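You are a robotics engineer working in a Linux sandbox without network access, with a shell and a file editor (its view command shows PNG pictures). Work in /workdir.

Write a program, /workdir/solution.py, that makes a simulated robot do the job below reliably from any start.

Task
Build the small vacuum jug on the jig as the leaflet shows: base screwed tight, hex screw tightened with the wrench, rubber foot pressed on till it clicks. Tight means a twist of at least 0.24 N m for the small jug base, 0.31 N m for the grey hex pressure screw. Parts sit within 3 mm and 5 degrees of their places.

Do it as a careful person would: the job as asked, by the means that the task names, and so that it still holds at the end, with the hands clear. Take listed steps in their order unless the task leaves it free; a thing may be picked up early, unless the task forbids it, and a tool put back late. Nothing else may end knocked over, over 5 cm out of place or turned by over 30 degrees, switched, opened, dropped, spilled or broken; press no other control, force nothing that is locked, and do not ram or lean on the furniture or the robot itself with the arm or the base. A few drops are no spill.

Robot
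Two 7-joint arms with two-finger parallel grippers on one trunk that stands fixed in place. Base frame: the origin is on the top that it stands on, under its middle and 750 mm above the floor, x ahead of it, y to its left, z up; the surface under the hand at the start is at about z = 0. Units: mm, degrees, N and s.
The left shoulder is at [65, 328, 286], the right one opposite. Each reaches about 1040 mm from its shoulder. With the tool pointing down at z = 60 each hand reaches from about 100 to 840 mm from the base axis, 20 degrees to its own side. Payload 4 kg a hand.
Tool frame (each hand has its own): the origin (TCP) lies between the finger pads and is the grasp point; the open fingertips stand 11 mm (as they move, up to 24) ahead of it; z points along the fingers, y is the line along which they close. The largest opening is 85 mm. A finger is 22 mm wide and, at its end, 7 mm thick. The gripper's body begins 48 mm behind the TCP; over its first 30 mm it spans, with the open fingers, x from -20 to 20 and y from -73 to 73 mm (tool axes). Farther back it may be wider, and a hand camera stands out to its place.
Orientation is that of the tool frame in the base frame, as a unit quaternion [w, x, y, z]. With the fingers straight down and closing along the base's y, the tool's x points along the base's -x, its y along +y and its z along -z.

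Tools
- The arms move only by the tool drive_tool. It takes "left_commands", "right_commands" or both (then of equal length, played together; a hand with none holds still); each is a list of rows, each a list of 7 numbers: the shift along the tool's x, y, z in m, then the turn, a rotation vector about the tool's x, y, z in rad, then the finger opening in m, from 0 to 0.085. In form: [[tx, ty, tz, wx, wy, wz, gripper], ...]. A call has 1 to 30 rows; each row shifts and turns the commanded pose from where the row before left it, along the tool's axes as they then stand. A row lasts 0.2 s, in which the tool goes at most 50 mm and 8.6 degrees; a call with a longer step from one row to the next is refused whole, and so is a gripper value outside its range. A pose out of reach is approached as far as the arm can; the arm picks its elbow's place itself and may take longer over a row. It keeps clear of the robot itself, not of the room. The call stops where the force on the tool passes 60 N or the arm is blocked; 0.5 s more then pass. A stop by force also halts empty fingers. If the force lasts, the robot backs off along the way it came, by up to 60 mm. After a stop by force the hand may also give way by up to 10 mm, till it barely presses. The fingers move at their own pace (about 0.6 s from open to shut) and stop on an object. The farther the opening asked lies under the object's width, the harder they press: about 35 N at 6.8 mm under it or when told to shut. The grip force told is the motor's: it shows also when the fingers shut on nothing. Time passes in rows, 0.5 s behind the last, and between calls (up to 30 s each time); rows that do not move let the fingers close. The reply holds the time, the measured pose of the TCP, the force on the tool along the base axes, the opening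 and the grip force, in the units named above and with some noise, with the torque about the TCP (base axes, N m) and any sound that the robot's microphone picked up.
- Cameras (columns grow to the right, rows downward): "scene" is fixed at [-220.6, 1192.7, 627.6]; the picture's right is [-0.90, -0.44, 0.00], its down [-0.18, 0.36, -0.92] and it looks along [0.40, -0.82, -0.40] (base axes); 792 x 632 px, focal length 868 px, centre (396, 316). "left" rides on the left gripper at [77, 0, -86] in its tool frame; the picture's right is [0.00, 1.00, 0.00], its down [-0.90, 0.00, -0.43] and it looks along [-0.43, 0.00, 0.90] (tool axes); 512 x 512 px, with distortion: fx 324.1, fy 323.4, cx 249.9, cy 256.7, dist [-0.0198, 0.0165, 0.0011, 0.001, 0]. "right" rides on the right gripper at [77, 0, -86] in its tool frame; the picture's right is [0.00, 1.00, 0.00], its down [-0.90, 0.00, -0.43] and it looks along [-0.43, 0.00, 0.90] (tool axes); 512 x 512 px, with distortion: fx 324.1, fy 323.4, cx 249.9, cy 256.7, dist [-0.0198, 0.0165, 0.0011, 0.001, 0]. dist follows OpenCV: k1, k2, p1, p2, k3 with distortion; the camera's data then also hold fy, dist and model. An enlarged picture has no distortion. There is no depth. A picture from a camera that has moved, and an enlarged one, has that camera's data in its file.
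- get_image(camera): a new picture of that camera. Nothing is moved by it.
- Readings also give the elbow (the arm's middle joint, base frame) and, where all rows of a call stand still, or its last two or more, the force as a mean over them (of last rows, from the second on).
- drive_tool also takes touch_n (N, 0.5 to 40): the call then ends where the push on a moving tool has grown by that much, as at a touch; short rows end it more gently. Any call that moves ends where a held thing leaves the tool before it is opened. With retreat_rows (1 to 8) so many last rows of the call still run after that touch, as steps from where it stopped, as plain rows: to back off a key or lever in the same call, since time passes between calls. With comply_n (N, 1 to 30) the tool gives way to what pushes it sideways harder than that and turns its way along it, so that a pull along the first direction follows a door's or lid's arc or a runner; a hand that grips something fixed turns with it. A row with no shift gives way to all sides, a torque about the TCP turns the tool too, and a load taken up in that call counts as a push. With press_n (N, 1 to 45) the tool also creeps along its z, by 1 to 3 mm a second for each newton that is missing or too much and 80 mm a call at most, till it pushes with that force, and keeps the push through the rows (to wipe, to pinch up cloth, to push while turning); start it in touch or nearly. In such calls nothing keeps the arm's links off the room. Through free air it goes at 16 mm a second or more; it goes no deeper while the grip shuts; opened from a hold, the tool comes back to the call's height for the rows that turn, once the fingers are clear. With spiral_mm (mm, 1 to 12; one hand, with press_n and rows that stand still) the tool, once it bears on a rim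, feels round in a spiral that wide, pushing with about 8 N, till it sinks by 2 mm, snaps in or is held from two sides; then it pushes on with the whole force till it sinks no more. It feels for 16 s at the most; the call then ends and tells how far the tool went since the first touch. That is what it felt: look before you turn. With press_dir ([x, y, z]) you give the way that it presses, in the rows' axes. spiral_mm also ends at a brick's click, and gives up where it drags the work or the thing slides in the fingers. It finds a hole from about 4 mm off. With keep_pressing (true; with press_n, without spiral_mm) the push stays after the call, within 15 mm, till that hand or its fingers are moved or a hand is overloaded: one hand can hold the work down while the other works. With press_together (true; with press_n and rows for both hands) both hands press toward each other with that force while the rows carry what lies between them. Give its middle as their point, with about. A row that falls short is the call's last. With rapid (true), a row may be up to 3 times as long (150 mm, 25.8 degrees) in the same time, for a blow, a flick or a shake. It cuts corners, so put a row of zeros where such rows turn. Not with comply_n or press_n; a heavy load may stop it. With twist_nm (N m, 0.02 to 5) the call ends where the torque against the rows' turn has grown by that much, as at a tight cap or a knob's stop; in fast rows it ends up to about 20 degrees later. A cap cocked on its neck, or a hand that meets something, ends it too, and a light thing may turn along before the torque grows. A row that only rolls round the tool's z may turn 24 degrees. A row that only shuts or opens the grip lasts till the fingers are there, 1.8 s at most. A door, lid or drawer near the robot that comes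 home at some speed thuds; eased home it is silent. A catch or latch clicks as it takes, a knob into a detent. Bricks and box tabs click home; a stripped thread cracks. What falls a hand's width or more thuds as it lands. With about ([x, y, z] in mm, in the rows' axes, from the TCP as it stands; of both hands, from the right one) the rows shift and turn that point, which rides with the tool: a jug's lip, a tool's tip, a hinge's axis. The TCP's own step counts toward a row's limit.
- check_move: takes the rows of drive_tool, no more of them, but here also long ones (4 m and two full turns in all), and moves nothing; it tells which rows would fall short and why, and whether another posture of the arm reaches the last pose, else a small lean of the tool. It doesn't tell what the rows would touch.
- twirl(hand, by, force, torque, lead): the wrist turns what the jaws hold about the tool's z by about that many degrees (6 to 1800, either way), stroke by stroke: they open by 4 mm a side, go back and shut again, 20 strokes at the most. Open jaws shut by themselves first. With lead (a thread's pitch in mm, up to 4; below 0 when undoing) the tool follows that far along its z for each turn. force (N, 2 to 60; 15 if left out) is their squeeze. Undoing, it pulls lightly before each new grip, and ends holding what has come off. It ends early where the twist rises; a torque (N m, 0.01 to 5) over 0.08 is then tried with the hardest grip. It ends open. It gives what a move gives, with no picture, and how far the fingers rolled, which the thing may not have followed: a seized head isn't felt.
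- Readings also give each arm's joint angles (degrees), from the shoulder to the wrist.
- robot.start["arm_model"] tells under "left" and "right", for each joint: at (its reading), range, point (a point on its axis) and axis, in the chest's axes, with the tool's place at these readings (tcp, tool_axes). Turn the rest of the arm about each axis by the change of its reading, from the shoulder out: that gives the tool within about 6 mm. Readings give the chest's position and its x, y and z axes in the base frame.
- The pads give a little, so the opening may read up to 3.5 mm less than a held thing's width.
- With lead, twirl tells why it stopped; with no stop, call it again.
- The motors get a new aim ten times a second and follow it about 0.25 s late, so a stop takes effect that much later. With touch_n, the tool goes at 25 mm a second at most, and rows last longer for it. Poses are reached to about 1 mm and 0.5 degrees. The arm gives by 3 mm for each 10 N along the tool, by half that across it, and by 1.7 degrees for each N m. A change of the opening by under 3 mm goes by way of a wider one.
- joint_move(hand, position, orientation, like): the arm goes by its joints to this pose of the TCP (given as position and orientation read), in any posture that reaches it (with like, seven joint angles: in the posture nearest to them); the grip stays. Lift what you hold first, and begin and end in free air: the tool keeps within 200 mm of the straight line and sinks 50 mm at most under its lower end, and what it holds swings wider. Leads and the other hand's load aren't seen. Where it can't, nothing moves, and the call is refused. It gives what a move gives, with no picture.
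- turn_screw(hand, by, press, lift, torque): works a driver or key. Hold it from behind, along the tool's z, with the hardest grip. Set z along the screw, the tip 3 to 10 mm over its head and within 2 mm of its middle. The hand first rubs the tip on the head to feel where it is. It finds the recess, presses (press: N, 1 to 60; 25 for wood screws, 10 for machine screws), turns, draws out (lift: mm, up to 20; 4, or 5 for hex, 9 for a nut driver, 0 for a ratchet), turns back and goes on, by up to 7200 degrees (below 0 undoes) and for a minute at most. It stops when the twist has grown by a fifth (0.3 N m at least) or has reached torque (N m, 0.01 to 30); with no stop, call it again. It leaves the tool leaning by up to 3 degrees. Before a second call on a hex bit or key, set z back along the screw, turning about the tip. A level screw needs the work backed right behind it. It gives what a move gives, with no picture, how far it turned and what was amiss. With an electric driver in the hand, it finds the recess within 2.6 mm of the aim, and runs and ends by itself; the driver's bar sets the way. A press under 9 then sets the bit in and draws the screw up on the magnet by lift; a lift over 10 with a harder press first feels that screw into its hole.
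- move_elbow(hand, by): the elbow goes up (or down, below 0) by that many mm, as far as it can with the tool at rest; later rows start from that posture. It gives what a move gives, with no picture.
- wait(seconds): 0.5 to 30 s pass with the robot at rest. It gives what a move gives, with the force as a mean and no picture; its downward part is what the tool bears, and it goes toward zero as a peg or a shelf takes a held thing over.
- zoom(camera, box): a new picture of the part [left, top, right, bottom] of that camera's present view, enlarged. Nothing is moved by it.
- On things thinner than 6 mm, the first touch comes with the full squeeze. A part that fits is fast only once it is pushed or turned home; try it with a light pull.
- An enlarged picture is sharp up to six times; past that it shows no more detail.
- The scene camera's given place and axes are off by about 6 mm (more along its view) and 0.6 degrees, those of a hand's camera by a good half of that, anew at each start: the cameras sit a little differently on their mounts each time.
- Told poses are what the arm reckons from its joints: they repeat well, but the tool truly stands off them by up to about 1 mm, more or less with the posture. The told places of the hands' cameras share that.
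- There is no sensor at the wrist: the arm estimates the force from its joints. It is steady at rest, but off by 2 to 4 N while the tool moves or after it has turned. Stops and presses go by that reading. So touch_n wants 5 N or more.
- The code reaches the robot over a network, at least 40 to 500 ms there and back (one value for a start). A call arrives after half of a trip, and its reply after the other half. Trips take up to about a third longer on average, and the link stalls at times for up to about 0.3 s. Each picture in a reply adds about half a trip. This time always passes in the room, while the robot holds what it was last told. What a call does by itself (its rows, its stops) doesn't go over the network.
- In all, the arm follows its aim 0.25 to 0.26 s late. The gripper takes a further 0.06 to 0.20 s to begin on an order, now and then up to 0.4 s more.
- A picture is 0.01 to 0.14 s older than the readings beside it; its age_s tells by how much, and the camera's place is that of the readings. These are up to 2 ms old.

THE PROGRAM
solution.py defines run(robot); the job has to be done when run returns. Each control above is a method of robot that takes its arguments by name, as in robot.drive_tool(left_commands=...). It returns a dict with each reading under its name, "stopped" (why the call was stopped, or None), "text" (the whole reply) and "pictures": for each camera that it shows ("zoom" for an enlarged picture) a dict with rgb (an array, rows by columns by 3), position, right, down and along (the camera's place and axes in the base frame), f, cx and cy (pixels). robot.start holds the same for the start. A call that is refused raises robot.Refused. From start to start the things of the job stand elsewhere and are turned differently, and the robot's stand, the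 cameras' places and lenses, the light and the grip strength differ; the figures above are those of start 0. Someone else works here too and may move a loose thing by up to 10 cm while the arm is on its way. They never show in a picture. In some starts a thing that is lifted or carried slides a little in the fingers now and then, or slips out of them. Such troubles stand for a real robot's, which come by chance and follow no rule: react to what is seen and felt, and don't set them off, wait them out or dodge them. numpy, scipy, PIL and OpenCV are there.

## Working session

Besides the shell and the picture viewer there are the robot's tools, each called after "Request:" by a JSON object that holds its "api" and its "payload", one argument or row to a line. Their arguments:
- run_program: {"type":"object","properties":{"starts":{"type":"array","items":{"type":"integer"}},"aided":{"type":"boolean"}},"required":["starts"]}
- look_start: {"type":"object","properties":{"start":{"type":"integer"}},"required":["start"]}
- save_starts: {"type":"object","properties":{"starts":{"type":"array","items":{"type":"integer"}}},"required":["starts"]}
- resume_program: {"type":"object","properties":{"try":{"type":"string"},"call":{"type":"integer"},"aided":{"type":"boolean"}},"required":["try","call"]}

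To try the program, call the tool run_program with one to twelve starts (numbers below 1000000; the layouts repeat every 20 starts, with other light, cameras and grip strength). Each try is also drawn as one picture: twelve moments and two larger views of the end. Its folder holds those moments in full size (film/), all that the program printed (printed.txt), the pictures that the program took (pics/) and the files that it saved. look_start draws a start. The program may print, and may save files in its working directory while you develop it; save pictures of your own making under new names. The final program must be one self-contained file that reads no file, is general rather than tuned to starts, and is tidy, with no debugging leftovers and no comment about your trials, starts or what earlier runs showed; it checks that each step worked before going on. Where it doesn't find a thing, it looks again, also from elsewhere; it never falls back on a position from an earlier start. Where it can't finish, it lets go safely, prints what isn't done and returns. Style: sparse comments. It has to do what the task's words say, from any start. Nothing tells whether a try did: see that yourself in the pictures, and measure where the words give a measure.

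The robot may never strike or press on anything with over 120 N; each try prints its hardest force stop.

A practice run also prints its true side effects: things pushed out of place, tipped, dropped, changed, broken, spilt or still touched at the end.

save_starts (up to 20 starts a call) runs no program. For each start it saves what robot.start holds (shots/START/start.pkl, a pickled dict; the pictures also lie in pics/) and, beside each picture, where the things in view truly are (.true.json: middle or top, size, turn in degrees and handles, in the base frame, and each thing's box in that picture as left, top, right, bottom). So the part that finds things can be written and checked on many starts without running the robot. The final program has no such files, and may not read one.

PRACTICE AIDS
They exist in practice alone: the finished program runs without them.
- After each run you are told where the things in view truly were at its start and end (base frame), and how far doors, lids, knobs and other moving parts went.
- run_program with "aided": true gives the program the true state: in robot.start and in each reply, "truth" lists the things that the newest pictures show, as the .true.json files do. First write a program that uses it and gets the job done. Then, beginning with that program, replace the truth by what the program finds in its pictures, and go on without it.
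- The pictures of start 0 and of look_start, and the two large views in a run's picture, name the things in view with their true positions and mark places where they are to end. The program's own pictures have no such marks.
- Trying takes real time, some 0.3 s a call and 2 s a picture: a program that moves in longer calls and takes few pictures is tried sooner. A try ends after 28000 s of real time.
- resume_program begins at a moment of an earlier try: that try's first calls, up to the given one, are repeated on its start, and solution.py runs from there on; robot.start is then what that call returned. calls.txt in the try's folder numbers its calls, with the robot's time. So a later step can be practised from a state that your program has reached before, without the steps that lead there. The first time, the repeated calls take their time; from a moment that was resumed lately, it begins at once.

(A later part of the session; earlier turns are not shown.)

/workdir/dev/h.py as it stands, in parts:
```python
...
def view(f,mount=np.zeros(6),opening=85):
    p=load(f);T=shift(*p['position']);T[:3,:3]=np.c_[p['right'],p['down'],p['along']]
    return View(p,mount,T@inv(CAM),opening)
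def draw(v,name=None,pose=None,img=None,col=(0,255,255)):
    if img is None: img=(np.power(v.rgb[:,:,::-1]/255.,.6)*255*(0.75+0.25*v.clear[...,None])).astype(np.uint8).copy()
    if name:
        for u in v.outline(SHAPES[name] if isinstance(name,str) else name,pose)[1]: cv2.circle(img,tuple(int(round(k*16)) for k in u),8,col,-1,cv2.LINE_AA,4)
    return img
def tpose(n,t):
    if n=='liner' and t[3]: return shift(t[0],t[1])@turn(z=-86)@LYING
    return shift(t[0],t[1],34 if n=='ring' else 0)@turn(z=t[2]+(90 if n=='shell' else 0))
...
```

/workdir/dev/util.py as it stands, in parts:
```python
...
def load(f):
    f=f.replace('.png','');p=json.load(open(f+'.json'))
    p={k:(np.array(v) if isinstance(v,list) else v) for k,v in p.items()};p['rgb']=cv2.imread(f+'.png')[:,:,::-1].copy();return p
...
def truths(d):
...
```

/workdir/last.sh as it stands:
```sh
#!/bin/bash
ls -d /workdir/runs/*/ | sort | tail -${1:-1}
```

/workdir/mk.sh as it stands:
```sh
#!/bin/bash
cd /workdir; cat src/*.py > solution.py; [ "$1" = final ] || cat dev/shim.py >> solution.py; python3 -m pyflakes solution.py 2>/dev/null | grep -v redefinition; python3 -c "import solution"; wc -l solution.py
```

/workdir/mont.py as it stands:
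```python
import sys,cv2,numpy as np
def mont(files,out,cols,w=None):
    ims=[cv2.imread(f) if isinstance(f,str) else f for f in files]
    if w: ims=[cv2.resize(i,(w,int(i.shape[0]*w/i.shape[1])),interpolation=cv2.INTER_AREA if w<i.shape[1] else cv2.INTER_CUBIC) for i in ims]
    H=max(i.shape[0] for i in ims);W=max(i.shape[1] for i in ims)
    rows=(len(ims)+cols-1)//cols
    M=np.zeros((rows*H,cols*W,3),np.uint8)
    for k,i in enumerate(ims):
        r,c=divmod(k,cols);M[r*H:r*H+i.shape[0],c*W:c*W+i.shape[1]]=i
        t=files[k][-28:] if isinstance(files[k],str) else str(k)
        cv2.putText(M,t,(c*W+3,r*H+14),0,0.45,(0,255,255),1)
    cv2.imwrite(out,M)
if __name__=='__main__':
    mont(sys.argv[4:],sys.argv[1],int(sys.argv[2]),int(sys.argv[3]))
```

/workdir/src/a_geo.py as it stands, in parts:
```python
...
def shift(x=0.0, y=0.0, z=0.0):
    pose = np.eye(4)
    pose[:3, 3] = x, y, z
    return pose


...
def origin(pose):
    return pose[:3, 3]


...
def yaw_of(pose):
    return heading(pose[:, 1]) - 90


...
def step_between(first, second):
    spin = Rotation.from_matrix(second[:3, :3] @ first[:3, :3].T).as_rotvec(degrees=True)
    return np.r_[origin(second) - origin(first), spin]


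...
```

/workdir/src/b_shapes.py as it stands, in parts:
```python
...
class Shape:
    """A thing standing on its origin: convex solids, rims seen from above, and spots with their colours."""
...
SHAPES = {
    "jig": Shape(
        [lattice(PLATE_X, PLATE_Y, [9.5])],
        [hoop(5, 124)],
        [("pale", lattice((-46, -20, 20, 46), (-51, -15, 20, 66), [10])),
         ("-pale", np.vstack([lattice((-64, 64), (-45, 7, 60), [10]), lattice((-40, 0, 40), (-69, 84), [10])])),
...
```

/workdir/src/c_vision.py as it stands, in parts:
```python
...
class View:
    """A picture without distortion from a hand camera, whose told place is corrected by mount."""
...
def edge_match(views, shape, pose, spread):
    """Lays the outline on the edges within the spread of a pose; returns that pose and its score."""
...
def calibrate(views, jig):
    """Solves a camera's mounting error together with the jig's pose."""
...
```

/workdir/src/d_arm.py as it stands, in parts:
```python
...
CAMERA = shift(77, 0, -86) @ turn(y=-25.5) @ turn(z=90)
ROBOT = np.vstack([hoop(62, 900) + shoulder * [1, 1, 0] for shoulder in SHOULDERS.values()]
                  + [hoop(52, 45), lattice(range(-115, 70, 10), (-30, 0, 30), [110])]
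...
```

View /workdir/v/a.png

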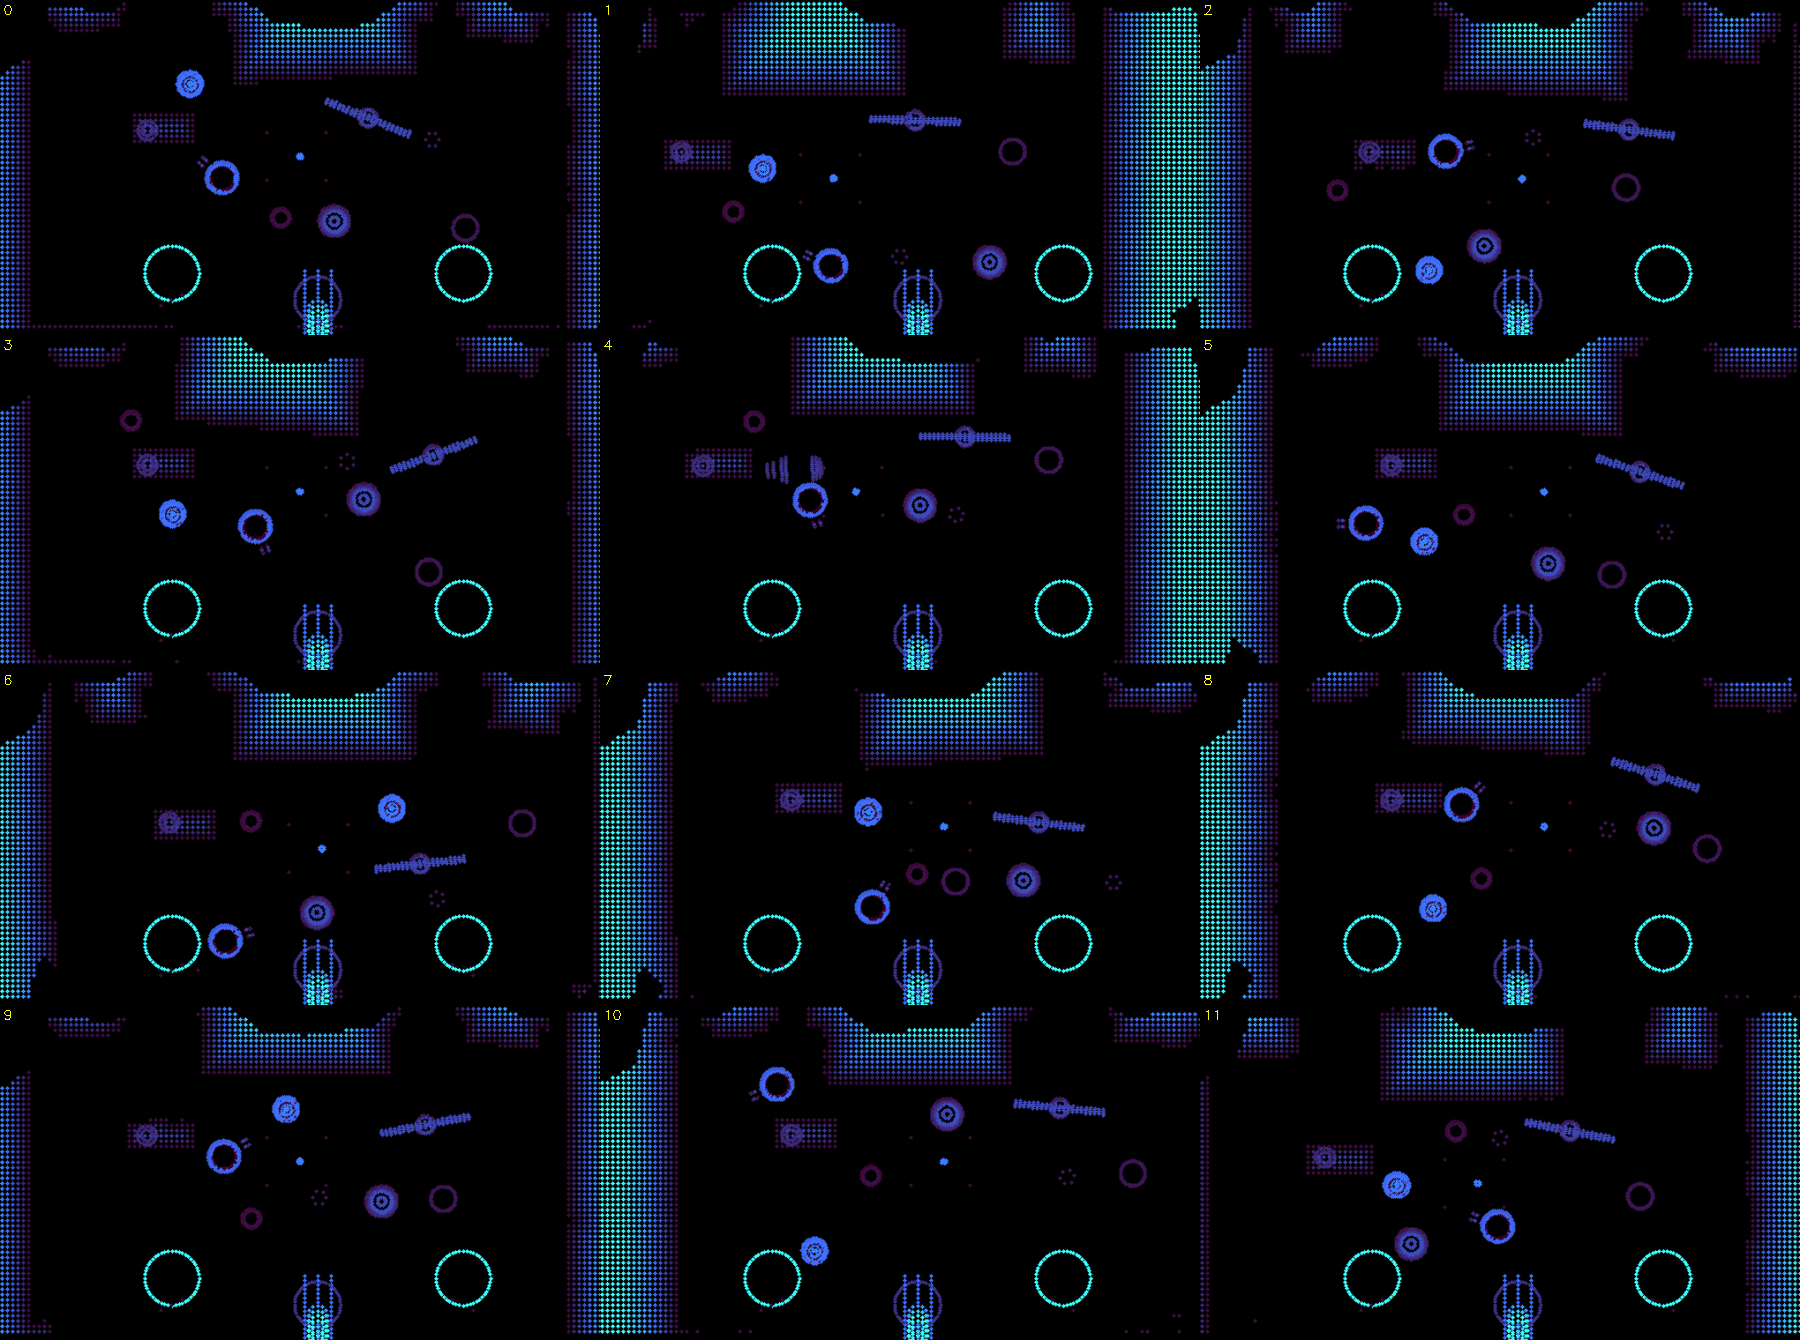

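```bash
cd /workdir && sed -i 's/ROBOT = np.vstack(\[hoop(62, 900) + shoulder/ROBOT = np.vstack([lathe((62, 900), (25, 900)) + shoulder/' src/d_arm.py && ./mk.sh
```

```text
986 solution.py
```

Request:
{"api": "run_program", "payload": {
  "starts": [9,2],
  "aided": true
}}

```text
start 9: the program ran to its end; ended at 235 s after 84 calls; force stops 0; side effects: none; picture: runs/018_start9/film.png
truly, at the start (base frame, mm): small jug shell middle [182.0, 56.0, 53.0], turned -112.0 degrees; small seal ring middle [335.0, 436.0, 37.0], turned -90.0 degrees; small glass liner middle [271.0, 273.0, 66.0], turned 143.0 degrees; red rubber cushion middle [394.0, 140.0, 7.0], turned -52.0 degrees; small jug base middle [137.0, 240.0, 38.0], turned -94.0 degrees; grey hex pressure screw middle [378.0, 40.0, 11.0], turned 169.0 degrees; grey rubber foot middle [246.0, -278.0, 11.0], turned -81.0 degrees; box of cushions middle [605.0, 560.0, 30.0], turned -85.0 degrees; bench socket wrench middle [394.0, -117.0, 36.0], turned -101.0 degrees; leaflet middle [561.0, 108.0, 133.0], turned -90.0 degrees
truly, at the end (base frame, mm): small jug shell middle [182.0, 56.0, 53.0], turned -112.0 degrees; small seal ring middle [335.0, 436.0, 37.0], turned -90.0 degrees; small glass liner middle [271.0, 273.0, 66.0], turned 143.0 degrees; red rubber cushion middle [394.0, 140.0, 7.0], turned -52.0 degrees; small jug base middle [137.0, 240.0, 38.0], turned -94.0 degrees; grey hex pressure screw middle [378.0, 40.0, 11.0], turned 169.0 degrees; grey rubber foot middle [246.0, -278.0, 11.0], turned -81.0 degrees; bench socket wrench middle [394.0, -117.0, 36.0], turned -101.0 degrees; leaflet middle [561.0, 108.0, 133.0], turned -90.0 degrees
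 "solution.py", line 896, in build
    self.put_on(name)
    ~~~~~~~~~~~^^^^^^
  File "solution.py", line 824, in put_on
    target = self.pick(name, self.seats(name))
  File "solution.py", line 944, in g
    try: r=f(s,*a,**k)
           ~^^^^^^^^^^
  File "solution.py", line 782, in pick
    raise Trouble(f"the {name} could not be picked up")
<run_path>.Trouble: the shell could not be picked up

cpu 41 []

start 2: the program ran to its end; ended at 847 s after 454 calls; force stops 0; side effects: sj base is still touched; picture: runs/018_start2/film.png
truly, at the start (base frame, mm): small jug shell middle [235.0, 137.0, 53.0], turned 23.0 degrees; small seal ring middle [385.0, 386.0, 37.0], turned -90.0 degrees; small glass liner middle [273.0, 329.0, 66.0], turned 13.0 degrees; red rubber cushion middle [487.0, 422.0, 7.0], turned -5.0 degrees; small jug base middle [307.0, -104.0, 38.0], turned -171.0 degrees; grey hex pressure screw middle [393.0, -67.0, 11.0], turned 4.0 degrees; grey rubber foot middle [142.0, -252.0, 11.0], turned -100.0 degrees; leaflet middle [563.0, 112.0, 133.0], turned -96.0 degrees; bench socket wrench middle [407.0, -263.0, 36.0], turned -70.0 degrees
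truly, at the end (base frame, mm): small jug shell middle [329.0, 53.0, 65.0], turned -93.0 degrees; small seal ring middle [325.0, 40.0, 29.0], turned -171.0 degrees; small glass liner middle [332.0, 41.0, 97.0], turned -67.0 degrees; red rubber cushion middle [340.0, 43.0, 161.0], turned -66.0 degrees; small jug base middle [338.0, 43.0, 145.0], turned -174.0 degrees; grey hex pressure screw middle [393.0, -67.0, 11.0], turned 4.0 degrees; grey rubber foot middle [142.0, -252.0, 11.0], turned -100.0 degrees; leaflet middle [563.0, 112.0, 133.0], turned -96.0 degrees; bench socket wrench middle [407.0, -263.0, 36.0], turned -70.0 degrees
 ~^^^^^^^^^^
  File "solution.py", line 867, in stroke
    arm.drive([wound(angle) for angle in steps], twist_nm=0.5)
    ~~~~~~~~~^^^^^^^^^^^^^^^^^^^^^^^^^^^^^^^^^^^^^^^^^^^^^^^^^
  File "solution.py", line 944, in g
    try: r=f(s,*a,**k)
           ~^^^^^^^^^^
  File "solution.py", line 492, in drive
    raise Lost("it slipped out of the fingers")
<run_path>.Lost: it slipped out of the fingers

cpu 39 []
```

```bash
cd /workdir; cut -c1-210 $(./last.sh)log.txt
```

```text
[22 50s] spot jig [276.7  88.0   0.0] y0.0 [0.36, 0.05, 0.02] 
[32 74s] jig right [275.6  90.4   0.0] y0.1 [-0.25, -3.87, 0.18, -0.27, -0.03, 0.03]
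[45 106s] jig left [275.0  90.6   0.0] y0.1 [-1.07, 3.07, 5.22, 0.15, 0.32, -0.0]
[45 106s] spot cushion [393.1 139.1   0.0] y0.0 [0.34, 0.24, 0.03] Tcus[394, 140, 7] y-52 t0 z0
[45 106s] spot base [137.2 239.1   0.0] y0.0 [0.23, 0.02, 0.01] Tbas[137, 240, 38] y-94 t0 z0
[45 106s] spot shell [177.9  43.9   0.0] y-21.6 [0.13, 0.0, 0.0] Tshe[182, 56, 53] y-112 t0 z0
[45 106s] spot foot [ 245.6 -279.3    0.0] y0.0 [0.39, 0.02, 0.01] Tfoo[246, -278, 11] y-81 t0 z0
[45 106s] spot screw [377.4  39.3   0.0] y-15.0 [0.48, 0.09, 0.09] Tscr[378, 40, 11] y169 t0 z0
[45 106s] spot ring [333.3 435.1  34.0] y0.0 [0.2, 0.06, 0.06] Trin[335, 436, 37] y-90 t0 z34
[45 106s] spot wrench [ 393.7 -118.9    0.0] y79.2 [0.21, 0.09, 0.07] Twre[394, -117, 36] y-101 t0 z0
[45 106s] spot liner [270.2 272.9   0.0] y0.0 [0.22, 0.03, 0.03] Tlin[271, 273, 66] y143 t0 z0
[45 106s]  plan shell 0.4 left pick [-67.6 309.5  94.8  -4.0   0.0] place [-48.1 321.8 104.8  -1.8   0.0]
[47 128s]  sight shell True 0.24 [178.2  45.1   0.0] y23.4 d [ 0.3  1.3  0.0 45.0] Tshe[182, 56, 53] y-112 t0 z0 z# 16
[47 128s]  plan shell 0.4 right pick [ 72.5 393.3  94.8  10.9   0.0] place [ 62.9 472.4 104.8  -2.8   0.0]
[53 146s]  sight shell True 0.28 [177.8  46.3   0.0] y-21.6 d [ -0.4   1.1   0.0 -45.0] Tshe[182, 56, 53] y-112 t0 z0 z# 17
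[53 146s]  plan shell 0.4 left pick [-67.5 307.2  94.8  -4.1   0.0] place [-48.1 321.8 104.8  -1.8   0.0]
[59 163s]  sight shell True 0.23 [177.9  45.3   0.0] y38.4 d [ 0.1 -1.0  0.0 60.0] Tshe[182, 56, 53] y-112 t0 z0 z# 18
[59 163s]  plan shell 0.4 right pick [ 72.6 393.4  94.8  15.9   0.0] place [ 62.9 472.4 104.8 -12.8   0.0]
[65 180s]  sight shell True 0.26 [177.7  45.8   0.0] y-21.6 d [ -0.2   0.5   0.0 -60.0] Tshe[182, 56, 53] y-112 t0 z0 z# 19
[65 180s]  plan shell 0.4 left pick [-67.5 307.6  94.8  -4.1   0.0] place [-48.1 321.8 104.8  -1.8   0.0]
[70 196s]  sight shell True 0.21 [178.0  45.2   0.0] y23.5 d [ 0.2 -0.6  0.0 45.1] Tshe[182, 56, 53] y-112 t0 z0 z# 20
[70 196s]  plan shell 0.4 right pick [ 72.5 393.3  94.8  11.0   0.0] place [ 62.9 472.4 104.8  -2.8   0.0]
[76 214s]  sight shell True 0.27 [177.9  46.0   0.0] y-21.7 d [ -0.1   0.8   0.0 -45.2] Tshe[182, 56, 53] y-112 t0 z0 z# 21
[76 214s]  plan shell 0.4 left pick [-67.5 307.5  94.8  -4.2   0.0] place [-48.1 321.8 104.8  -1.8   0.0]
[81 230s]  sight shell True 0.26 [178.4  45.3   0.0] y-6.7 d [ 0.5 -0.7  0.0 15.0] Tshe[182, 56, 53] y-112 t0 z0 z# 22
[81 230s]  plan shell 0.4 left pick [-67.4 308.3  94.8  10.8   0.0] place [-48.1 321.8 104.8  -1.8   0.0]
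[84 235s]  sight shell True 0.23 [178.2  45.8   0.0] y-20.3 d [ -0.2   0.5   0.0 -13.6] Tshe[182, 56, 53] y-112 t0 z0 z# 23
[84 235s] EXC pick ('shell',) Trouble('the shell could not be picked up')
[84 235s] Traceback (most recent call last):
  File "solution.py", line 981, in run
    try: _run(_Robot(robot))
         ~~~~^^^^^^^^^^^^^^^
  File "solution.py", line 908, in run
    Job(robot).build()
    ~~~~~~~~~~~~~~~~^^
  File "solution.py", line 896, in build
    self.put_on(name)
    ~~~~~~~~~~~^^^^^^
  File "solution.py", line 824, in put_on
    target = self.pick(name, self.seats(name))
  File "solution.py", line 944, in g
    try: r=f(s,*a,**k)
           ~^^^^^^^^^^
  File "solution.py", line 782, in pick
    raise Trouble(f"the {name} could not be picked up")
<run_path>.Trouble: the shell could not be picked up
```

```bash
cd /workdir && grep -v spot runs/018_start2/log.txt | sed "s/\['stopped in row \([0-9]*\) ([a-z]* hand): /r\1 /" | cut -c1-170 | head -75; cat >> dev/h.py <<'E'
def recs(d):
    fs=sorted(glob.glob(d+'/pics/*zoom.png'),key=lambda f:int(os.path.basename(f).split('_')[0]));R=pickle.load(open(d+'/recs.pkl','rb'))
    for r in R:r['file']=fs[r['zoom']];r['dir']=d
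    return R
def rview(r): return View(load(r['file']),r['mount'],r['tool'],r['opening'])
def rdraw(r,pose=None):
    v=rview(r);im=draw(v,r['name'],r['after'][0] if pose is None else pose);cv2.putText(im,f"{r['dir'].split('start')[-1]} {r['kind']} {r['zoom']} {r['after'][1]:.2f}",(40,24),0,.8,(255,255,255),2);return im
E
cat > dev/show.py <<'E'
exec(open('/workdir/dev/h.py').read())
R=[r for d in sorted(glob.glob(sys.argv[1])) for r in recs(d) if eval(sys.argv[2],{},r)]
mont([rdraw(r) for r in R[:40]],'v/a.png',int(sys.argv[3]),int(sys.argv[4]));print(len(R))
E
python3 dev/show.py 'runs/018_*' "'start2' in dir or zoom<19" 5 380
```

```text
[32 85s] jig right [326.2  38.8   0.0] y0.4 [1.88, -0.29, -0.34, 0.49, -0.13, -0.32]
[44 120s] jig left [324.5  40.7   0.0] y0.6 [-0.6, -1.5, 2.26, -0.24, 0.13, -0.57]
[44 120s]  plan shell 1.0 left pick [-45.7 266.3  94.8  58.1   0.0] place [-47.6 392.0 104.8 -51.9   0.0]
[46 142s]  sight shell True 0.26 [246.2 141.5   0.0] y-232.6 d [ 0.2  2.1  0.0 15.0] Tshe[235, 137, 53] y23 t0 z0 z# 16
[46 142s]  plan shell 1.3 left pick [-45.3 265.0  94.8  62.8   0.0] place [-47.6 392.0 104.8 -61.9   0.0]
[50 148s]  sight shell True 0.25 [246.2 141.5   0.0] y-245.9 d [ -0.1  -0.0   0.0 -13.4] Tshe[235, 137, 53] y23 t0 z0 z# 17
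[50 148s]  plan shell 1.1 left pick [-45.4 264.9  94.8  59.4   0.0] place [-47.6 392.0 104.8 -51.9   0.0]
[53 154s]  sight shell True 0.26 [246.2 141.7   0.0] y-245.9 d [0.1 0.2 0.0 0.0] Tshe[235, 137, 53] y23 t0 z0 z# 18
[58 164s] picked shell op 70.8 gf 34.9 [ 39  14  -8 135   4  31 -64]
[62 172s] inhand shell 0.28 [324.3  41.6 155.5] y0.5 d [ 0.1  1.0 -0.6] [-0.0  0.0 -5.1] Tshe[324, 54, 208] y-91 t1 z155 z# 19
[66 185s]   ! r20 touch'] [323.3, 40.4, 105.8] F [0.5, -0.3, 1.3] Mz 0.01 op 70.8
[66 185s] lowered shell [324.0  40.9  10.1] y0.4 Tshe[324, 53, 63] y-91 t1 z10
[69 189s] sight shell True 0.25 [323.2  41.0  10.0] y-14.6 d [ -0.8   0.1   0.0 -15.0] Tshe[324, 52, 63] y-90 t0 z10 z# 20
[69 189s]  plan ring 0.1 left pick [  9.5 327.8  52.8  20.5   0.0] place [-47.6 392.0 139.3  -1.9   0.0]
[72 197s]  sight ring True 0.24 [385.7 386.3  34.0] y0.0 d [2.4 2.4 0.0 0.0] Trin[385, 386, 37] y-90 t0 z34 z# 21
[76 204s] picked ring op 42.8 gf 35.1 [  1  26  14 127 -13  28  -7]
[79 210s] inhand ring 0.31 [324.4  40.5 157.4] y-79.3 d [ 1.9  0.0 -1.3] [0.0 0.0 0.0] Trin[324, 42, 161] y-169 t2 z157 z# 22
[83 218s] sight ring False 0.07 [326.0  40.0  23.0] y-79.7 d [ 1.4 -1.0  0.0  0.0] Trin[326, 40, 26] y-170 t0 z23 z# 23
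[83 218s]  plan liner 3.2 left pick [ -0.8 267.8 111.2   0.8  10.0] place [-51.4 439.9 140.2 -28.1  10.0]
[85 223s]  sight liner True 0.26 [273.0 328.8   0.0] y0.0 d [0.5 2.4 0.0 0.0] Tlin[273, 329, 66] y13 t0 z0 z# 24
[89 231s] picked liner op 56.8 gf 41.9 [ 12  12  14 134  -4  44   5]
[93 237s] inhand liner 0.22 [324.7  40.8 153.5] y-79.4 d [ 0.6 -0.9  3.5] [0.0 0.0 0.0] Tlin[326, 41, 220] y-66 t0 z154 z# 25
[97 250s]   ! r19 touch'] [324.7, 39.2, 139.9] F [-1.6, -0.2, -1.1] Mz 0.11 op 56.8
[97 250s] lowered liner [323.8  40.9  29.2] y-79.4 Tlin[325, 41, 95] y-66 t0 z29
[100 254s] sight liner True 0.22 [323.2  42.4  29.0] y-79.4 d [-0.6  1.5  0.0  0.0] Tlin[325, 41, 95] y-66 t0 z29 z# 26
[100 254s]  plan cushion 0.1 left pick [ 12.2 433.9  23.8   2.8   0.0] place [-47.6 392.0 175.8   3.1   0.0]
[102 260s]  sight cushion True 0.24 [486.2 421.2   0.0] y0.0 d [ 2.2 -0.8  0.0  0.0] Tcus[487, 422, 7] y-5 t0 z0 z# 27
[106 267s] picked cushion op 42.8 gf 37.7 [ -3  39  13 108 -14  35  11]
[110 274s] inhand cushion 0.28 [325.3  40.8 191.6] y-59.8 d [ 1.3  0.1 -2.7] [0.0 0.0 0.0] Tcus[326, 41, 199] y-65 t0 z192 z# 28
[113 280s]   ! r10 touch'] [324.9, 40.3, 176.5] F [0.0, 0.1, 0.9] Mz -0.12 op 42.8
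[113 280s] lowered cushion [325.0  40.9 152.1] y-59.8 Tcus[326, 41, 160] y-65 t0 z152
[116 284s] sight cushion True 0.30 [324.7  41.0 152.0] y-59.8 d [-0.3  0.1  0.0  0.0] Tcus[326, 41, 160] y-65 t0 z152 z# 29
[116 284s]  plan base 0.3 right pick [ 42.5 333.9  75.4   2.5   0.0] place [ 54.2 454.8 187.4  -8.8   0.0]
[121 298s]  sight base True 0.25 [ 307.2 -105.7    0.0] y0.0 d [ 0.9 -1.1  0.0  0.0] Tbas[307, -104, 38] y-171 t0 z0 z# 30
[125 306s] picked base op 51.7 gf 40.4 [ 21  26 -28 124  22  35 -20]
[128 310s] inhand base 0.24 [325.7  39.2 196.0] y0.5 d [-0.2  2.2  0.1] [0.0 0.0 0.0] Tbas[327, 39, 234] y-171 t0 z196 z# 31
[132 320s]   ! r19 touch'] [327.7, 38.4, 192.2] F [-2.9, -0.7, 0.9] Mz 0.13 op 51.7
[135 324s]   ! r6 touch'] [327.9, 38.5, 192.4] F [0.1, -0.4, 0.4] Mz 0.2 op 51.7
[138 329s]   ! r5 touch'] [327.3, 39.7, 192.4] F [-1.1, -0.5, 0.7] Mz 0.03 op 51.7
[141 333s]   ! r6 touch'] [325.8, 39.8, 191.7] F [0.7, -1.0, -1.9] Mz 0.04 op 51.7
[144 337s]   ! r5 touch'] [326.2, 38.8, 192.0] F [0.4, 0.4, 0.7] Mz 0.15 op 51.7
[147 341s]   ! r5 touch'] [326.3, 37.8, 192.4] F [-2.1, 2.0, 1.2] Mz 0.22 op 51.7
[150 345s]   ! r5 touch'] [327.4, 38.0, 192.3] F [0.4, -0.3, 0.8] Mz 0.05 op 51.7
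[153 350s]   ! r5 touch'] [329.5, 38.9, 192.2] F [0.6, -0.4, 1.1] Mz 0.0 op 51.7
[156 354s]   ! r6 touch'] [328.4, 40.8, 192.2] F [0.5, -0.4, -0.3] Mz 0.02 op 51.7
[159 358s]   ! r5 touch'] [327.6, 40.2, 192.4] F [-0.3, -0.4, 1.2] Mz 0.29 op 51.7
[162 363s]   ! r8 touch'] [326.0, 40.9, 188.7] F [0.8, 1.4, 0.1] Mz -0.14 op 51.7
[162 363s] lowered base [325.6  41.4 112.4] y0.6 Tbas[326, 41, 150] y-171 t1 z112
[165 366s] sight base True 0.22 [324.8  38.2 112.0] y0.6 d [-0.8 -3.2  0.0  0.0] Tbas[324, 40, 150] y-171 t0 z112 z# 32
[177 397s] stroke base [229.95, 0.04] Tbas[324, 40, 148] y-41 t0 z110 
[191 433s] stroke base [229.54, 0.16] Tbas[324, 40, 146] y89 t0 z108 
[205 470s] stroke base [229.95, 0.07] Tbas[324, 39, 144] y-141 t0 z106 
[211 486s]   ! r4 twist'] [325.1, 38.3, 181.5] F [-0.8, 0.9, 2.2] Mz 0.29 op 51.7
[212 488s]   ! r6 twist'] [325.5, 38.5, 181.4] F [3.1, -0.4, 1.3] Mz -0.24 op 51.7
[213 489s]   ! r3 twist'] [324.1, 39.1, 181.5] F [1.3, 1.2, -0.8] Mz 0.13 op 51.7
[214 491s]   ! r3 twist'] [324.4, 39.1, 181.5] F [0.3, -0.2, 3.0] Mz -0.08 op 51.7
[215 492s]   ! r3 twist'] [324.0, 39.3, 181.4] F [1.9, 0.2, -0.9] Mz -0.04 op 51.9
[216 494s]   ! r3 twist'] [324.3, 38.9, 181.3] F [0.3, -1.3, 0.8] Mz 0.16 op 51.9
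[217 495s]   ! r3 twist'] [324.0, 39.6, 181.3] F [0.6, 0.0, -0.1] Mz 0.01 op 51.7
[218 496s]   ! r4 twist'] [324.6, 38.0, 181.3] F [1.8, -0.4, 1.3] Mz 0.14 op 51.2
[219 498s]   ! r2 twist'] [324.2, 38.7, 181.0] F [-0.5, -0.5, 0.0] Mz -0.14 op 51.2
[220 499s]   ! r2 twist'] [324.1, 38.2, 180.9] F [0.8, -0.8, -0.3] Mz 0.11 op 51.7
[221 500s]   ! r2 twist'] [324.1, 38.5, 180.8] F [0.2, 0.6, 0.3] Mz 0.03 op 51.9
[222 502s]   ! r3 twist'] [324.2, 39.4, 180.8] F [1.6, -0.8, 0.5] Mz 0.0 op 51.9
[223 503s]   ! r3 twist'] [324.3, 38.4, 180.9] F [0.9, -0.1, 0.1] Mz 0.17 op 51.7
[224 505s]   ! r3 twist'] [324.2, 38.7, 181.1] F [0.1, -1.2, 1.3] Mz -0.05 op 51.2
[225 506s]   ! r2 twist'] [324.0, 38.9, 181.1] F [-0.5, 0.1, 0.2] Mz -0.07 op 51.2
[226 507s]   ! r2 twist'] [324.1, 38.7, 181.0] F [0.1, 1.3, -1.4] Mz 0.16 op 51.7
[227 509s]   ! r3 twist'] [323.9, 39.1, 180.7] F [1.0, -1.1, 1.2] Mz -0.06 op 51.9
[228 510s]   ! r3 twist'] [324.2, 40.1, 180.7] F [1.7, -0.9, 2.0] Mz -0.16 op 51.9
[229 512s]   ! r3 twist'] [324.0, 37.8, 180.9] F [-0.4, 0.1, 0.6] Mz -0.08 op 51.7
[230 513s]   ! r3 twist'] [324.2, 39.1, 180.9] F [1.6, 0.2, 0.0] Mz 0.25 op 51.7
[231 514s]   ! r3 twist'] [324.2, 38.6, 181.0] F [0.0, -1.7, 1.3] Mz 0.0 op 51.7
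[232 516s]   ! r3 twist'] [324.5, 38.7, 180.8] F [1.7, 1.7, -0.8] Mz -0.1 op 51.9
[233 517s]   ! r3 twist'] [324.2, 38.7, 180.7] F [0.3, -1.6, -0.6] Mz -0.02 op 51.9
20
```

View /workdir/v/a.png

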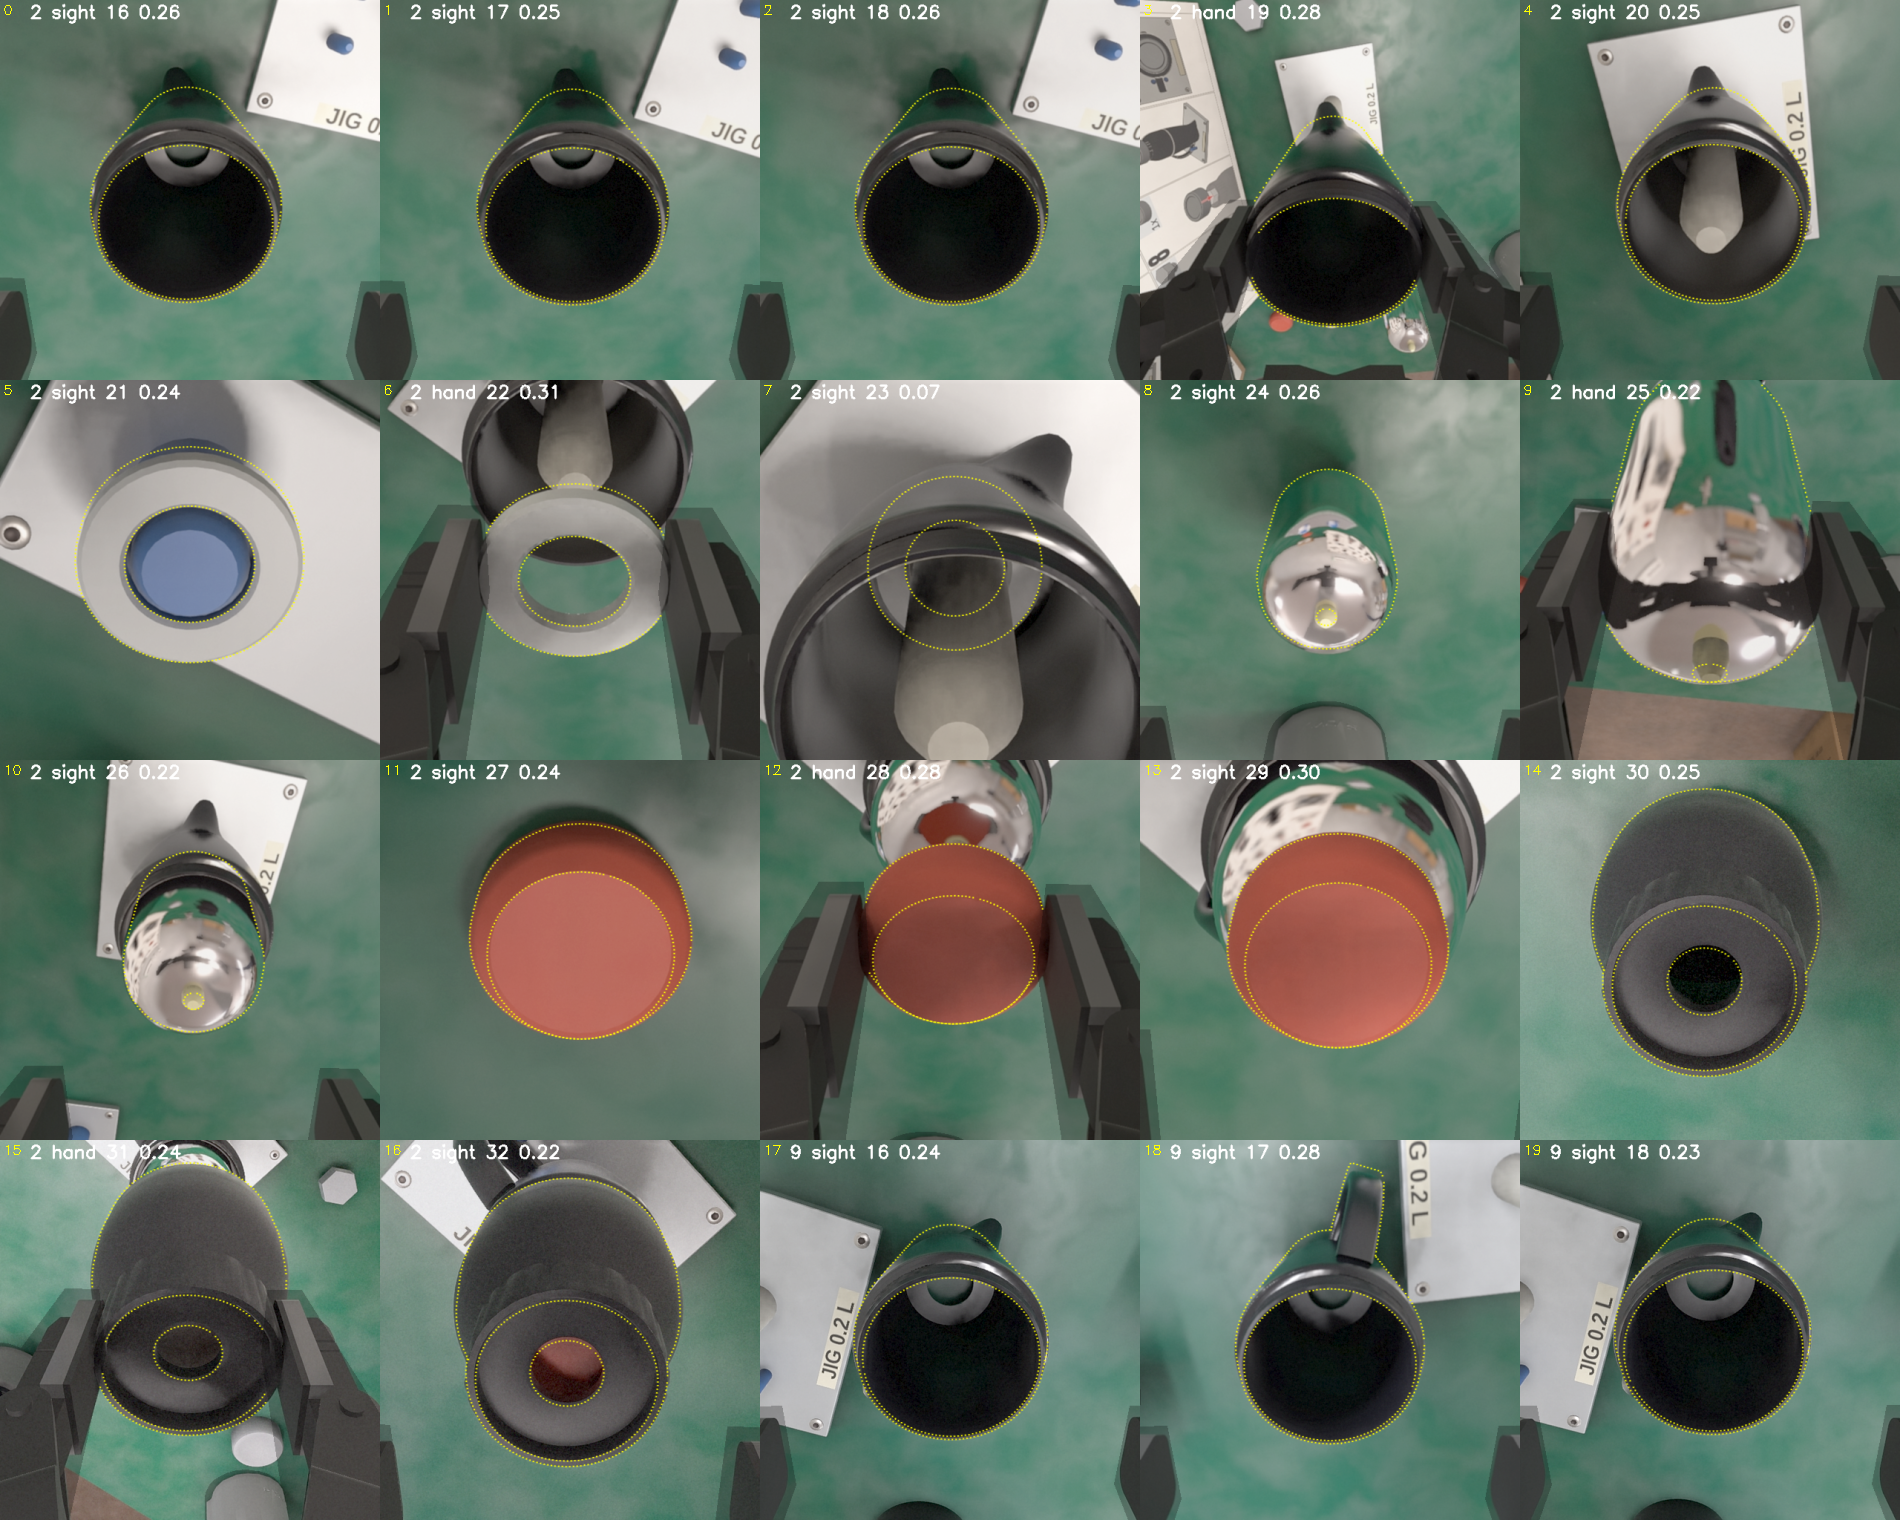

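```bash
cd /workdir && cat > dev/t_cal.py <<'E'
exec(open('/workdir/dev/h.py').read())
ims=[]
for d in sorted(glob.glob(sys.argv[1])):
    T=truths(d);fs=sorted(glob.glob(d+'/pics/*zoom.png'))
    for F,S in ((fs[8:12],fs[4:8]),(fs[12:16],fs[:4])):
        V=[view(f) for f in F];m,j=calibrate(V,tpose('jig',T['jig'])@shift(2,-2));print(d,m,origin(j)[:2]-T['jig'][:2],round(yaw_of(j),2))
        for v in V:
            a=edge_match([v],Shape(SHAPES['jig'].solids,[],[]),j,[2,2,2,0,0,1])[0];b=edge_match([v],Shape([],SHAPES['jig'].rims,[]),j,[3,3,0,0,0,0])
            print('    ',step_between(j,a)[[0,1,2,5]],step_between(j,b[0])[:2],round(b[1],2))
        if len(ims)<8:ims+=[draw(v,'jig',j) for v in V]
        m,j=calibrate(V+[view(f) for f in S[:2]],tpose('jig',T['jig'])@shift(2,-2));print(' +survey',m,origin(j)[:2]-T['jig'][:2],round(yaw_of(j),2))
mont(ims[:4],'v/a.png',4,480)
E
python3 dev/t_cal.py 'runs/018*'
```

```text
runs/018_start2 [ 1.87 -0.32 -0.35  0.49 -0.12 -0.36] [ 1.18 -1.21] 0.4
     [0.   0.   0.02 0.  ] [-0.26  0.17] 0.55
     [-0.18 -0.08  0.28  0.02] [-0.24  0.16] 0.61
     [-0.21 -0.03 -0.03 -0.01] [-0.13  0.32] 0.59
     [-0.16  0.    0.    0.  ] [-0.19  0.22] 0.63
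 +survey [ 1.7  -0.15 -0.33  0.51 -0.19 -0.04] [ 1.18 -1.23] 0.08
runs/018_start2 [-0.59 -1.5   2.24 -0.24  0.14 -0.59] [-0.5   0.66] 0.59
     [-0.15 -0.11  0.63  0.01] [-0.16 -0.03] 0.6
     [-0.11  0.05  0.56  0.01] [0. 0.] 0.62
     [-0.54 -0.03 -0.21  0.  ] [ 0.15 -0.07] 0.56
     [-0.15 -0.18  0.15  0.04] [0.03 0.13] 0.57
 +survey [-0.55 -1.52  2.28 -0.24  0.02 -0.23] [-0.49  0.7 ] 0.22
runs/018_start9 [-0.25 -3.89  0.21 -0.27 -0.03  0.03] [0.56 0.4 ] 0.05
     [ 0.35 -0.08  1.   -0.04] [ 0.34 -0.69] 0.52
     [-0.54  0.    0.   -0.01] [-0.14  0.09] 0.45
     [-0.13 -0.18  0.31 -0.14] [-0.6   0.52] 0.53
     [-0.16  0.23 -0.08  0.01] [-1.33  0.09] 0.56
 +survey [ 0.05 -3.61  0.21 -0.22 -0.05 -0.11] [0.52 0.4 ] 0.19
runs/018_start9 [-1.08  3.07  5.21  0.15  0.31  0.04] [0.01 0.6 ] 0.09
     [-0.13 -0.08  0.29  0.04] [-0.03 -0.16] 0.63
     [-0.08  0.18  0.25  0.03] [0. 0.] 0.65
     [-0.46 -0.03 -0.05 -0.08] [ 0.29 -0.15] 0.59
     [-0.21 -0.11  0.28 -0.08] [0.12 0.05] 0.48
 +survey [-1.01  3.08  5.23  0.15  0.25  0.19] [0.  0.6] -0.07
```

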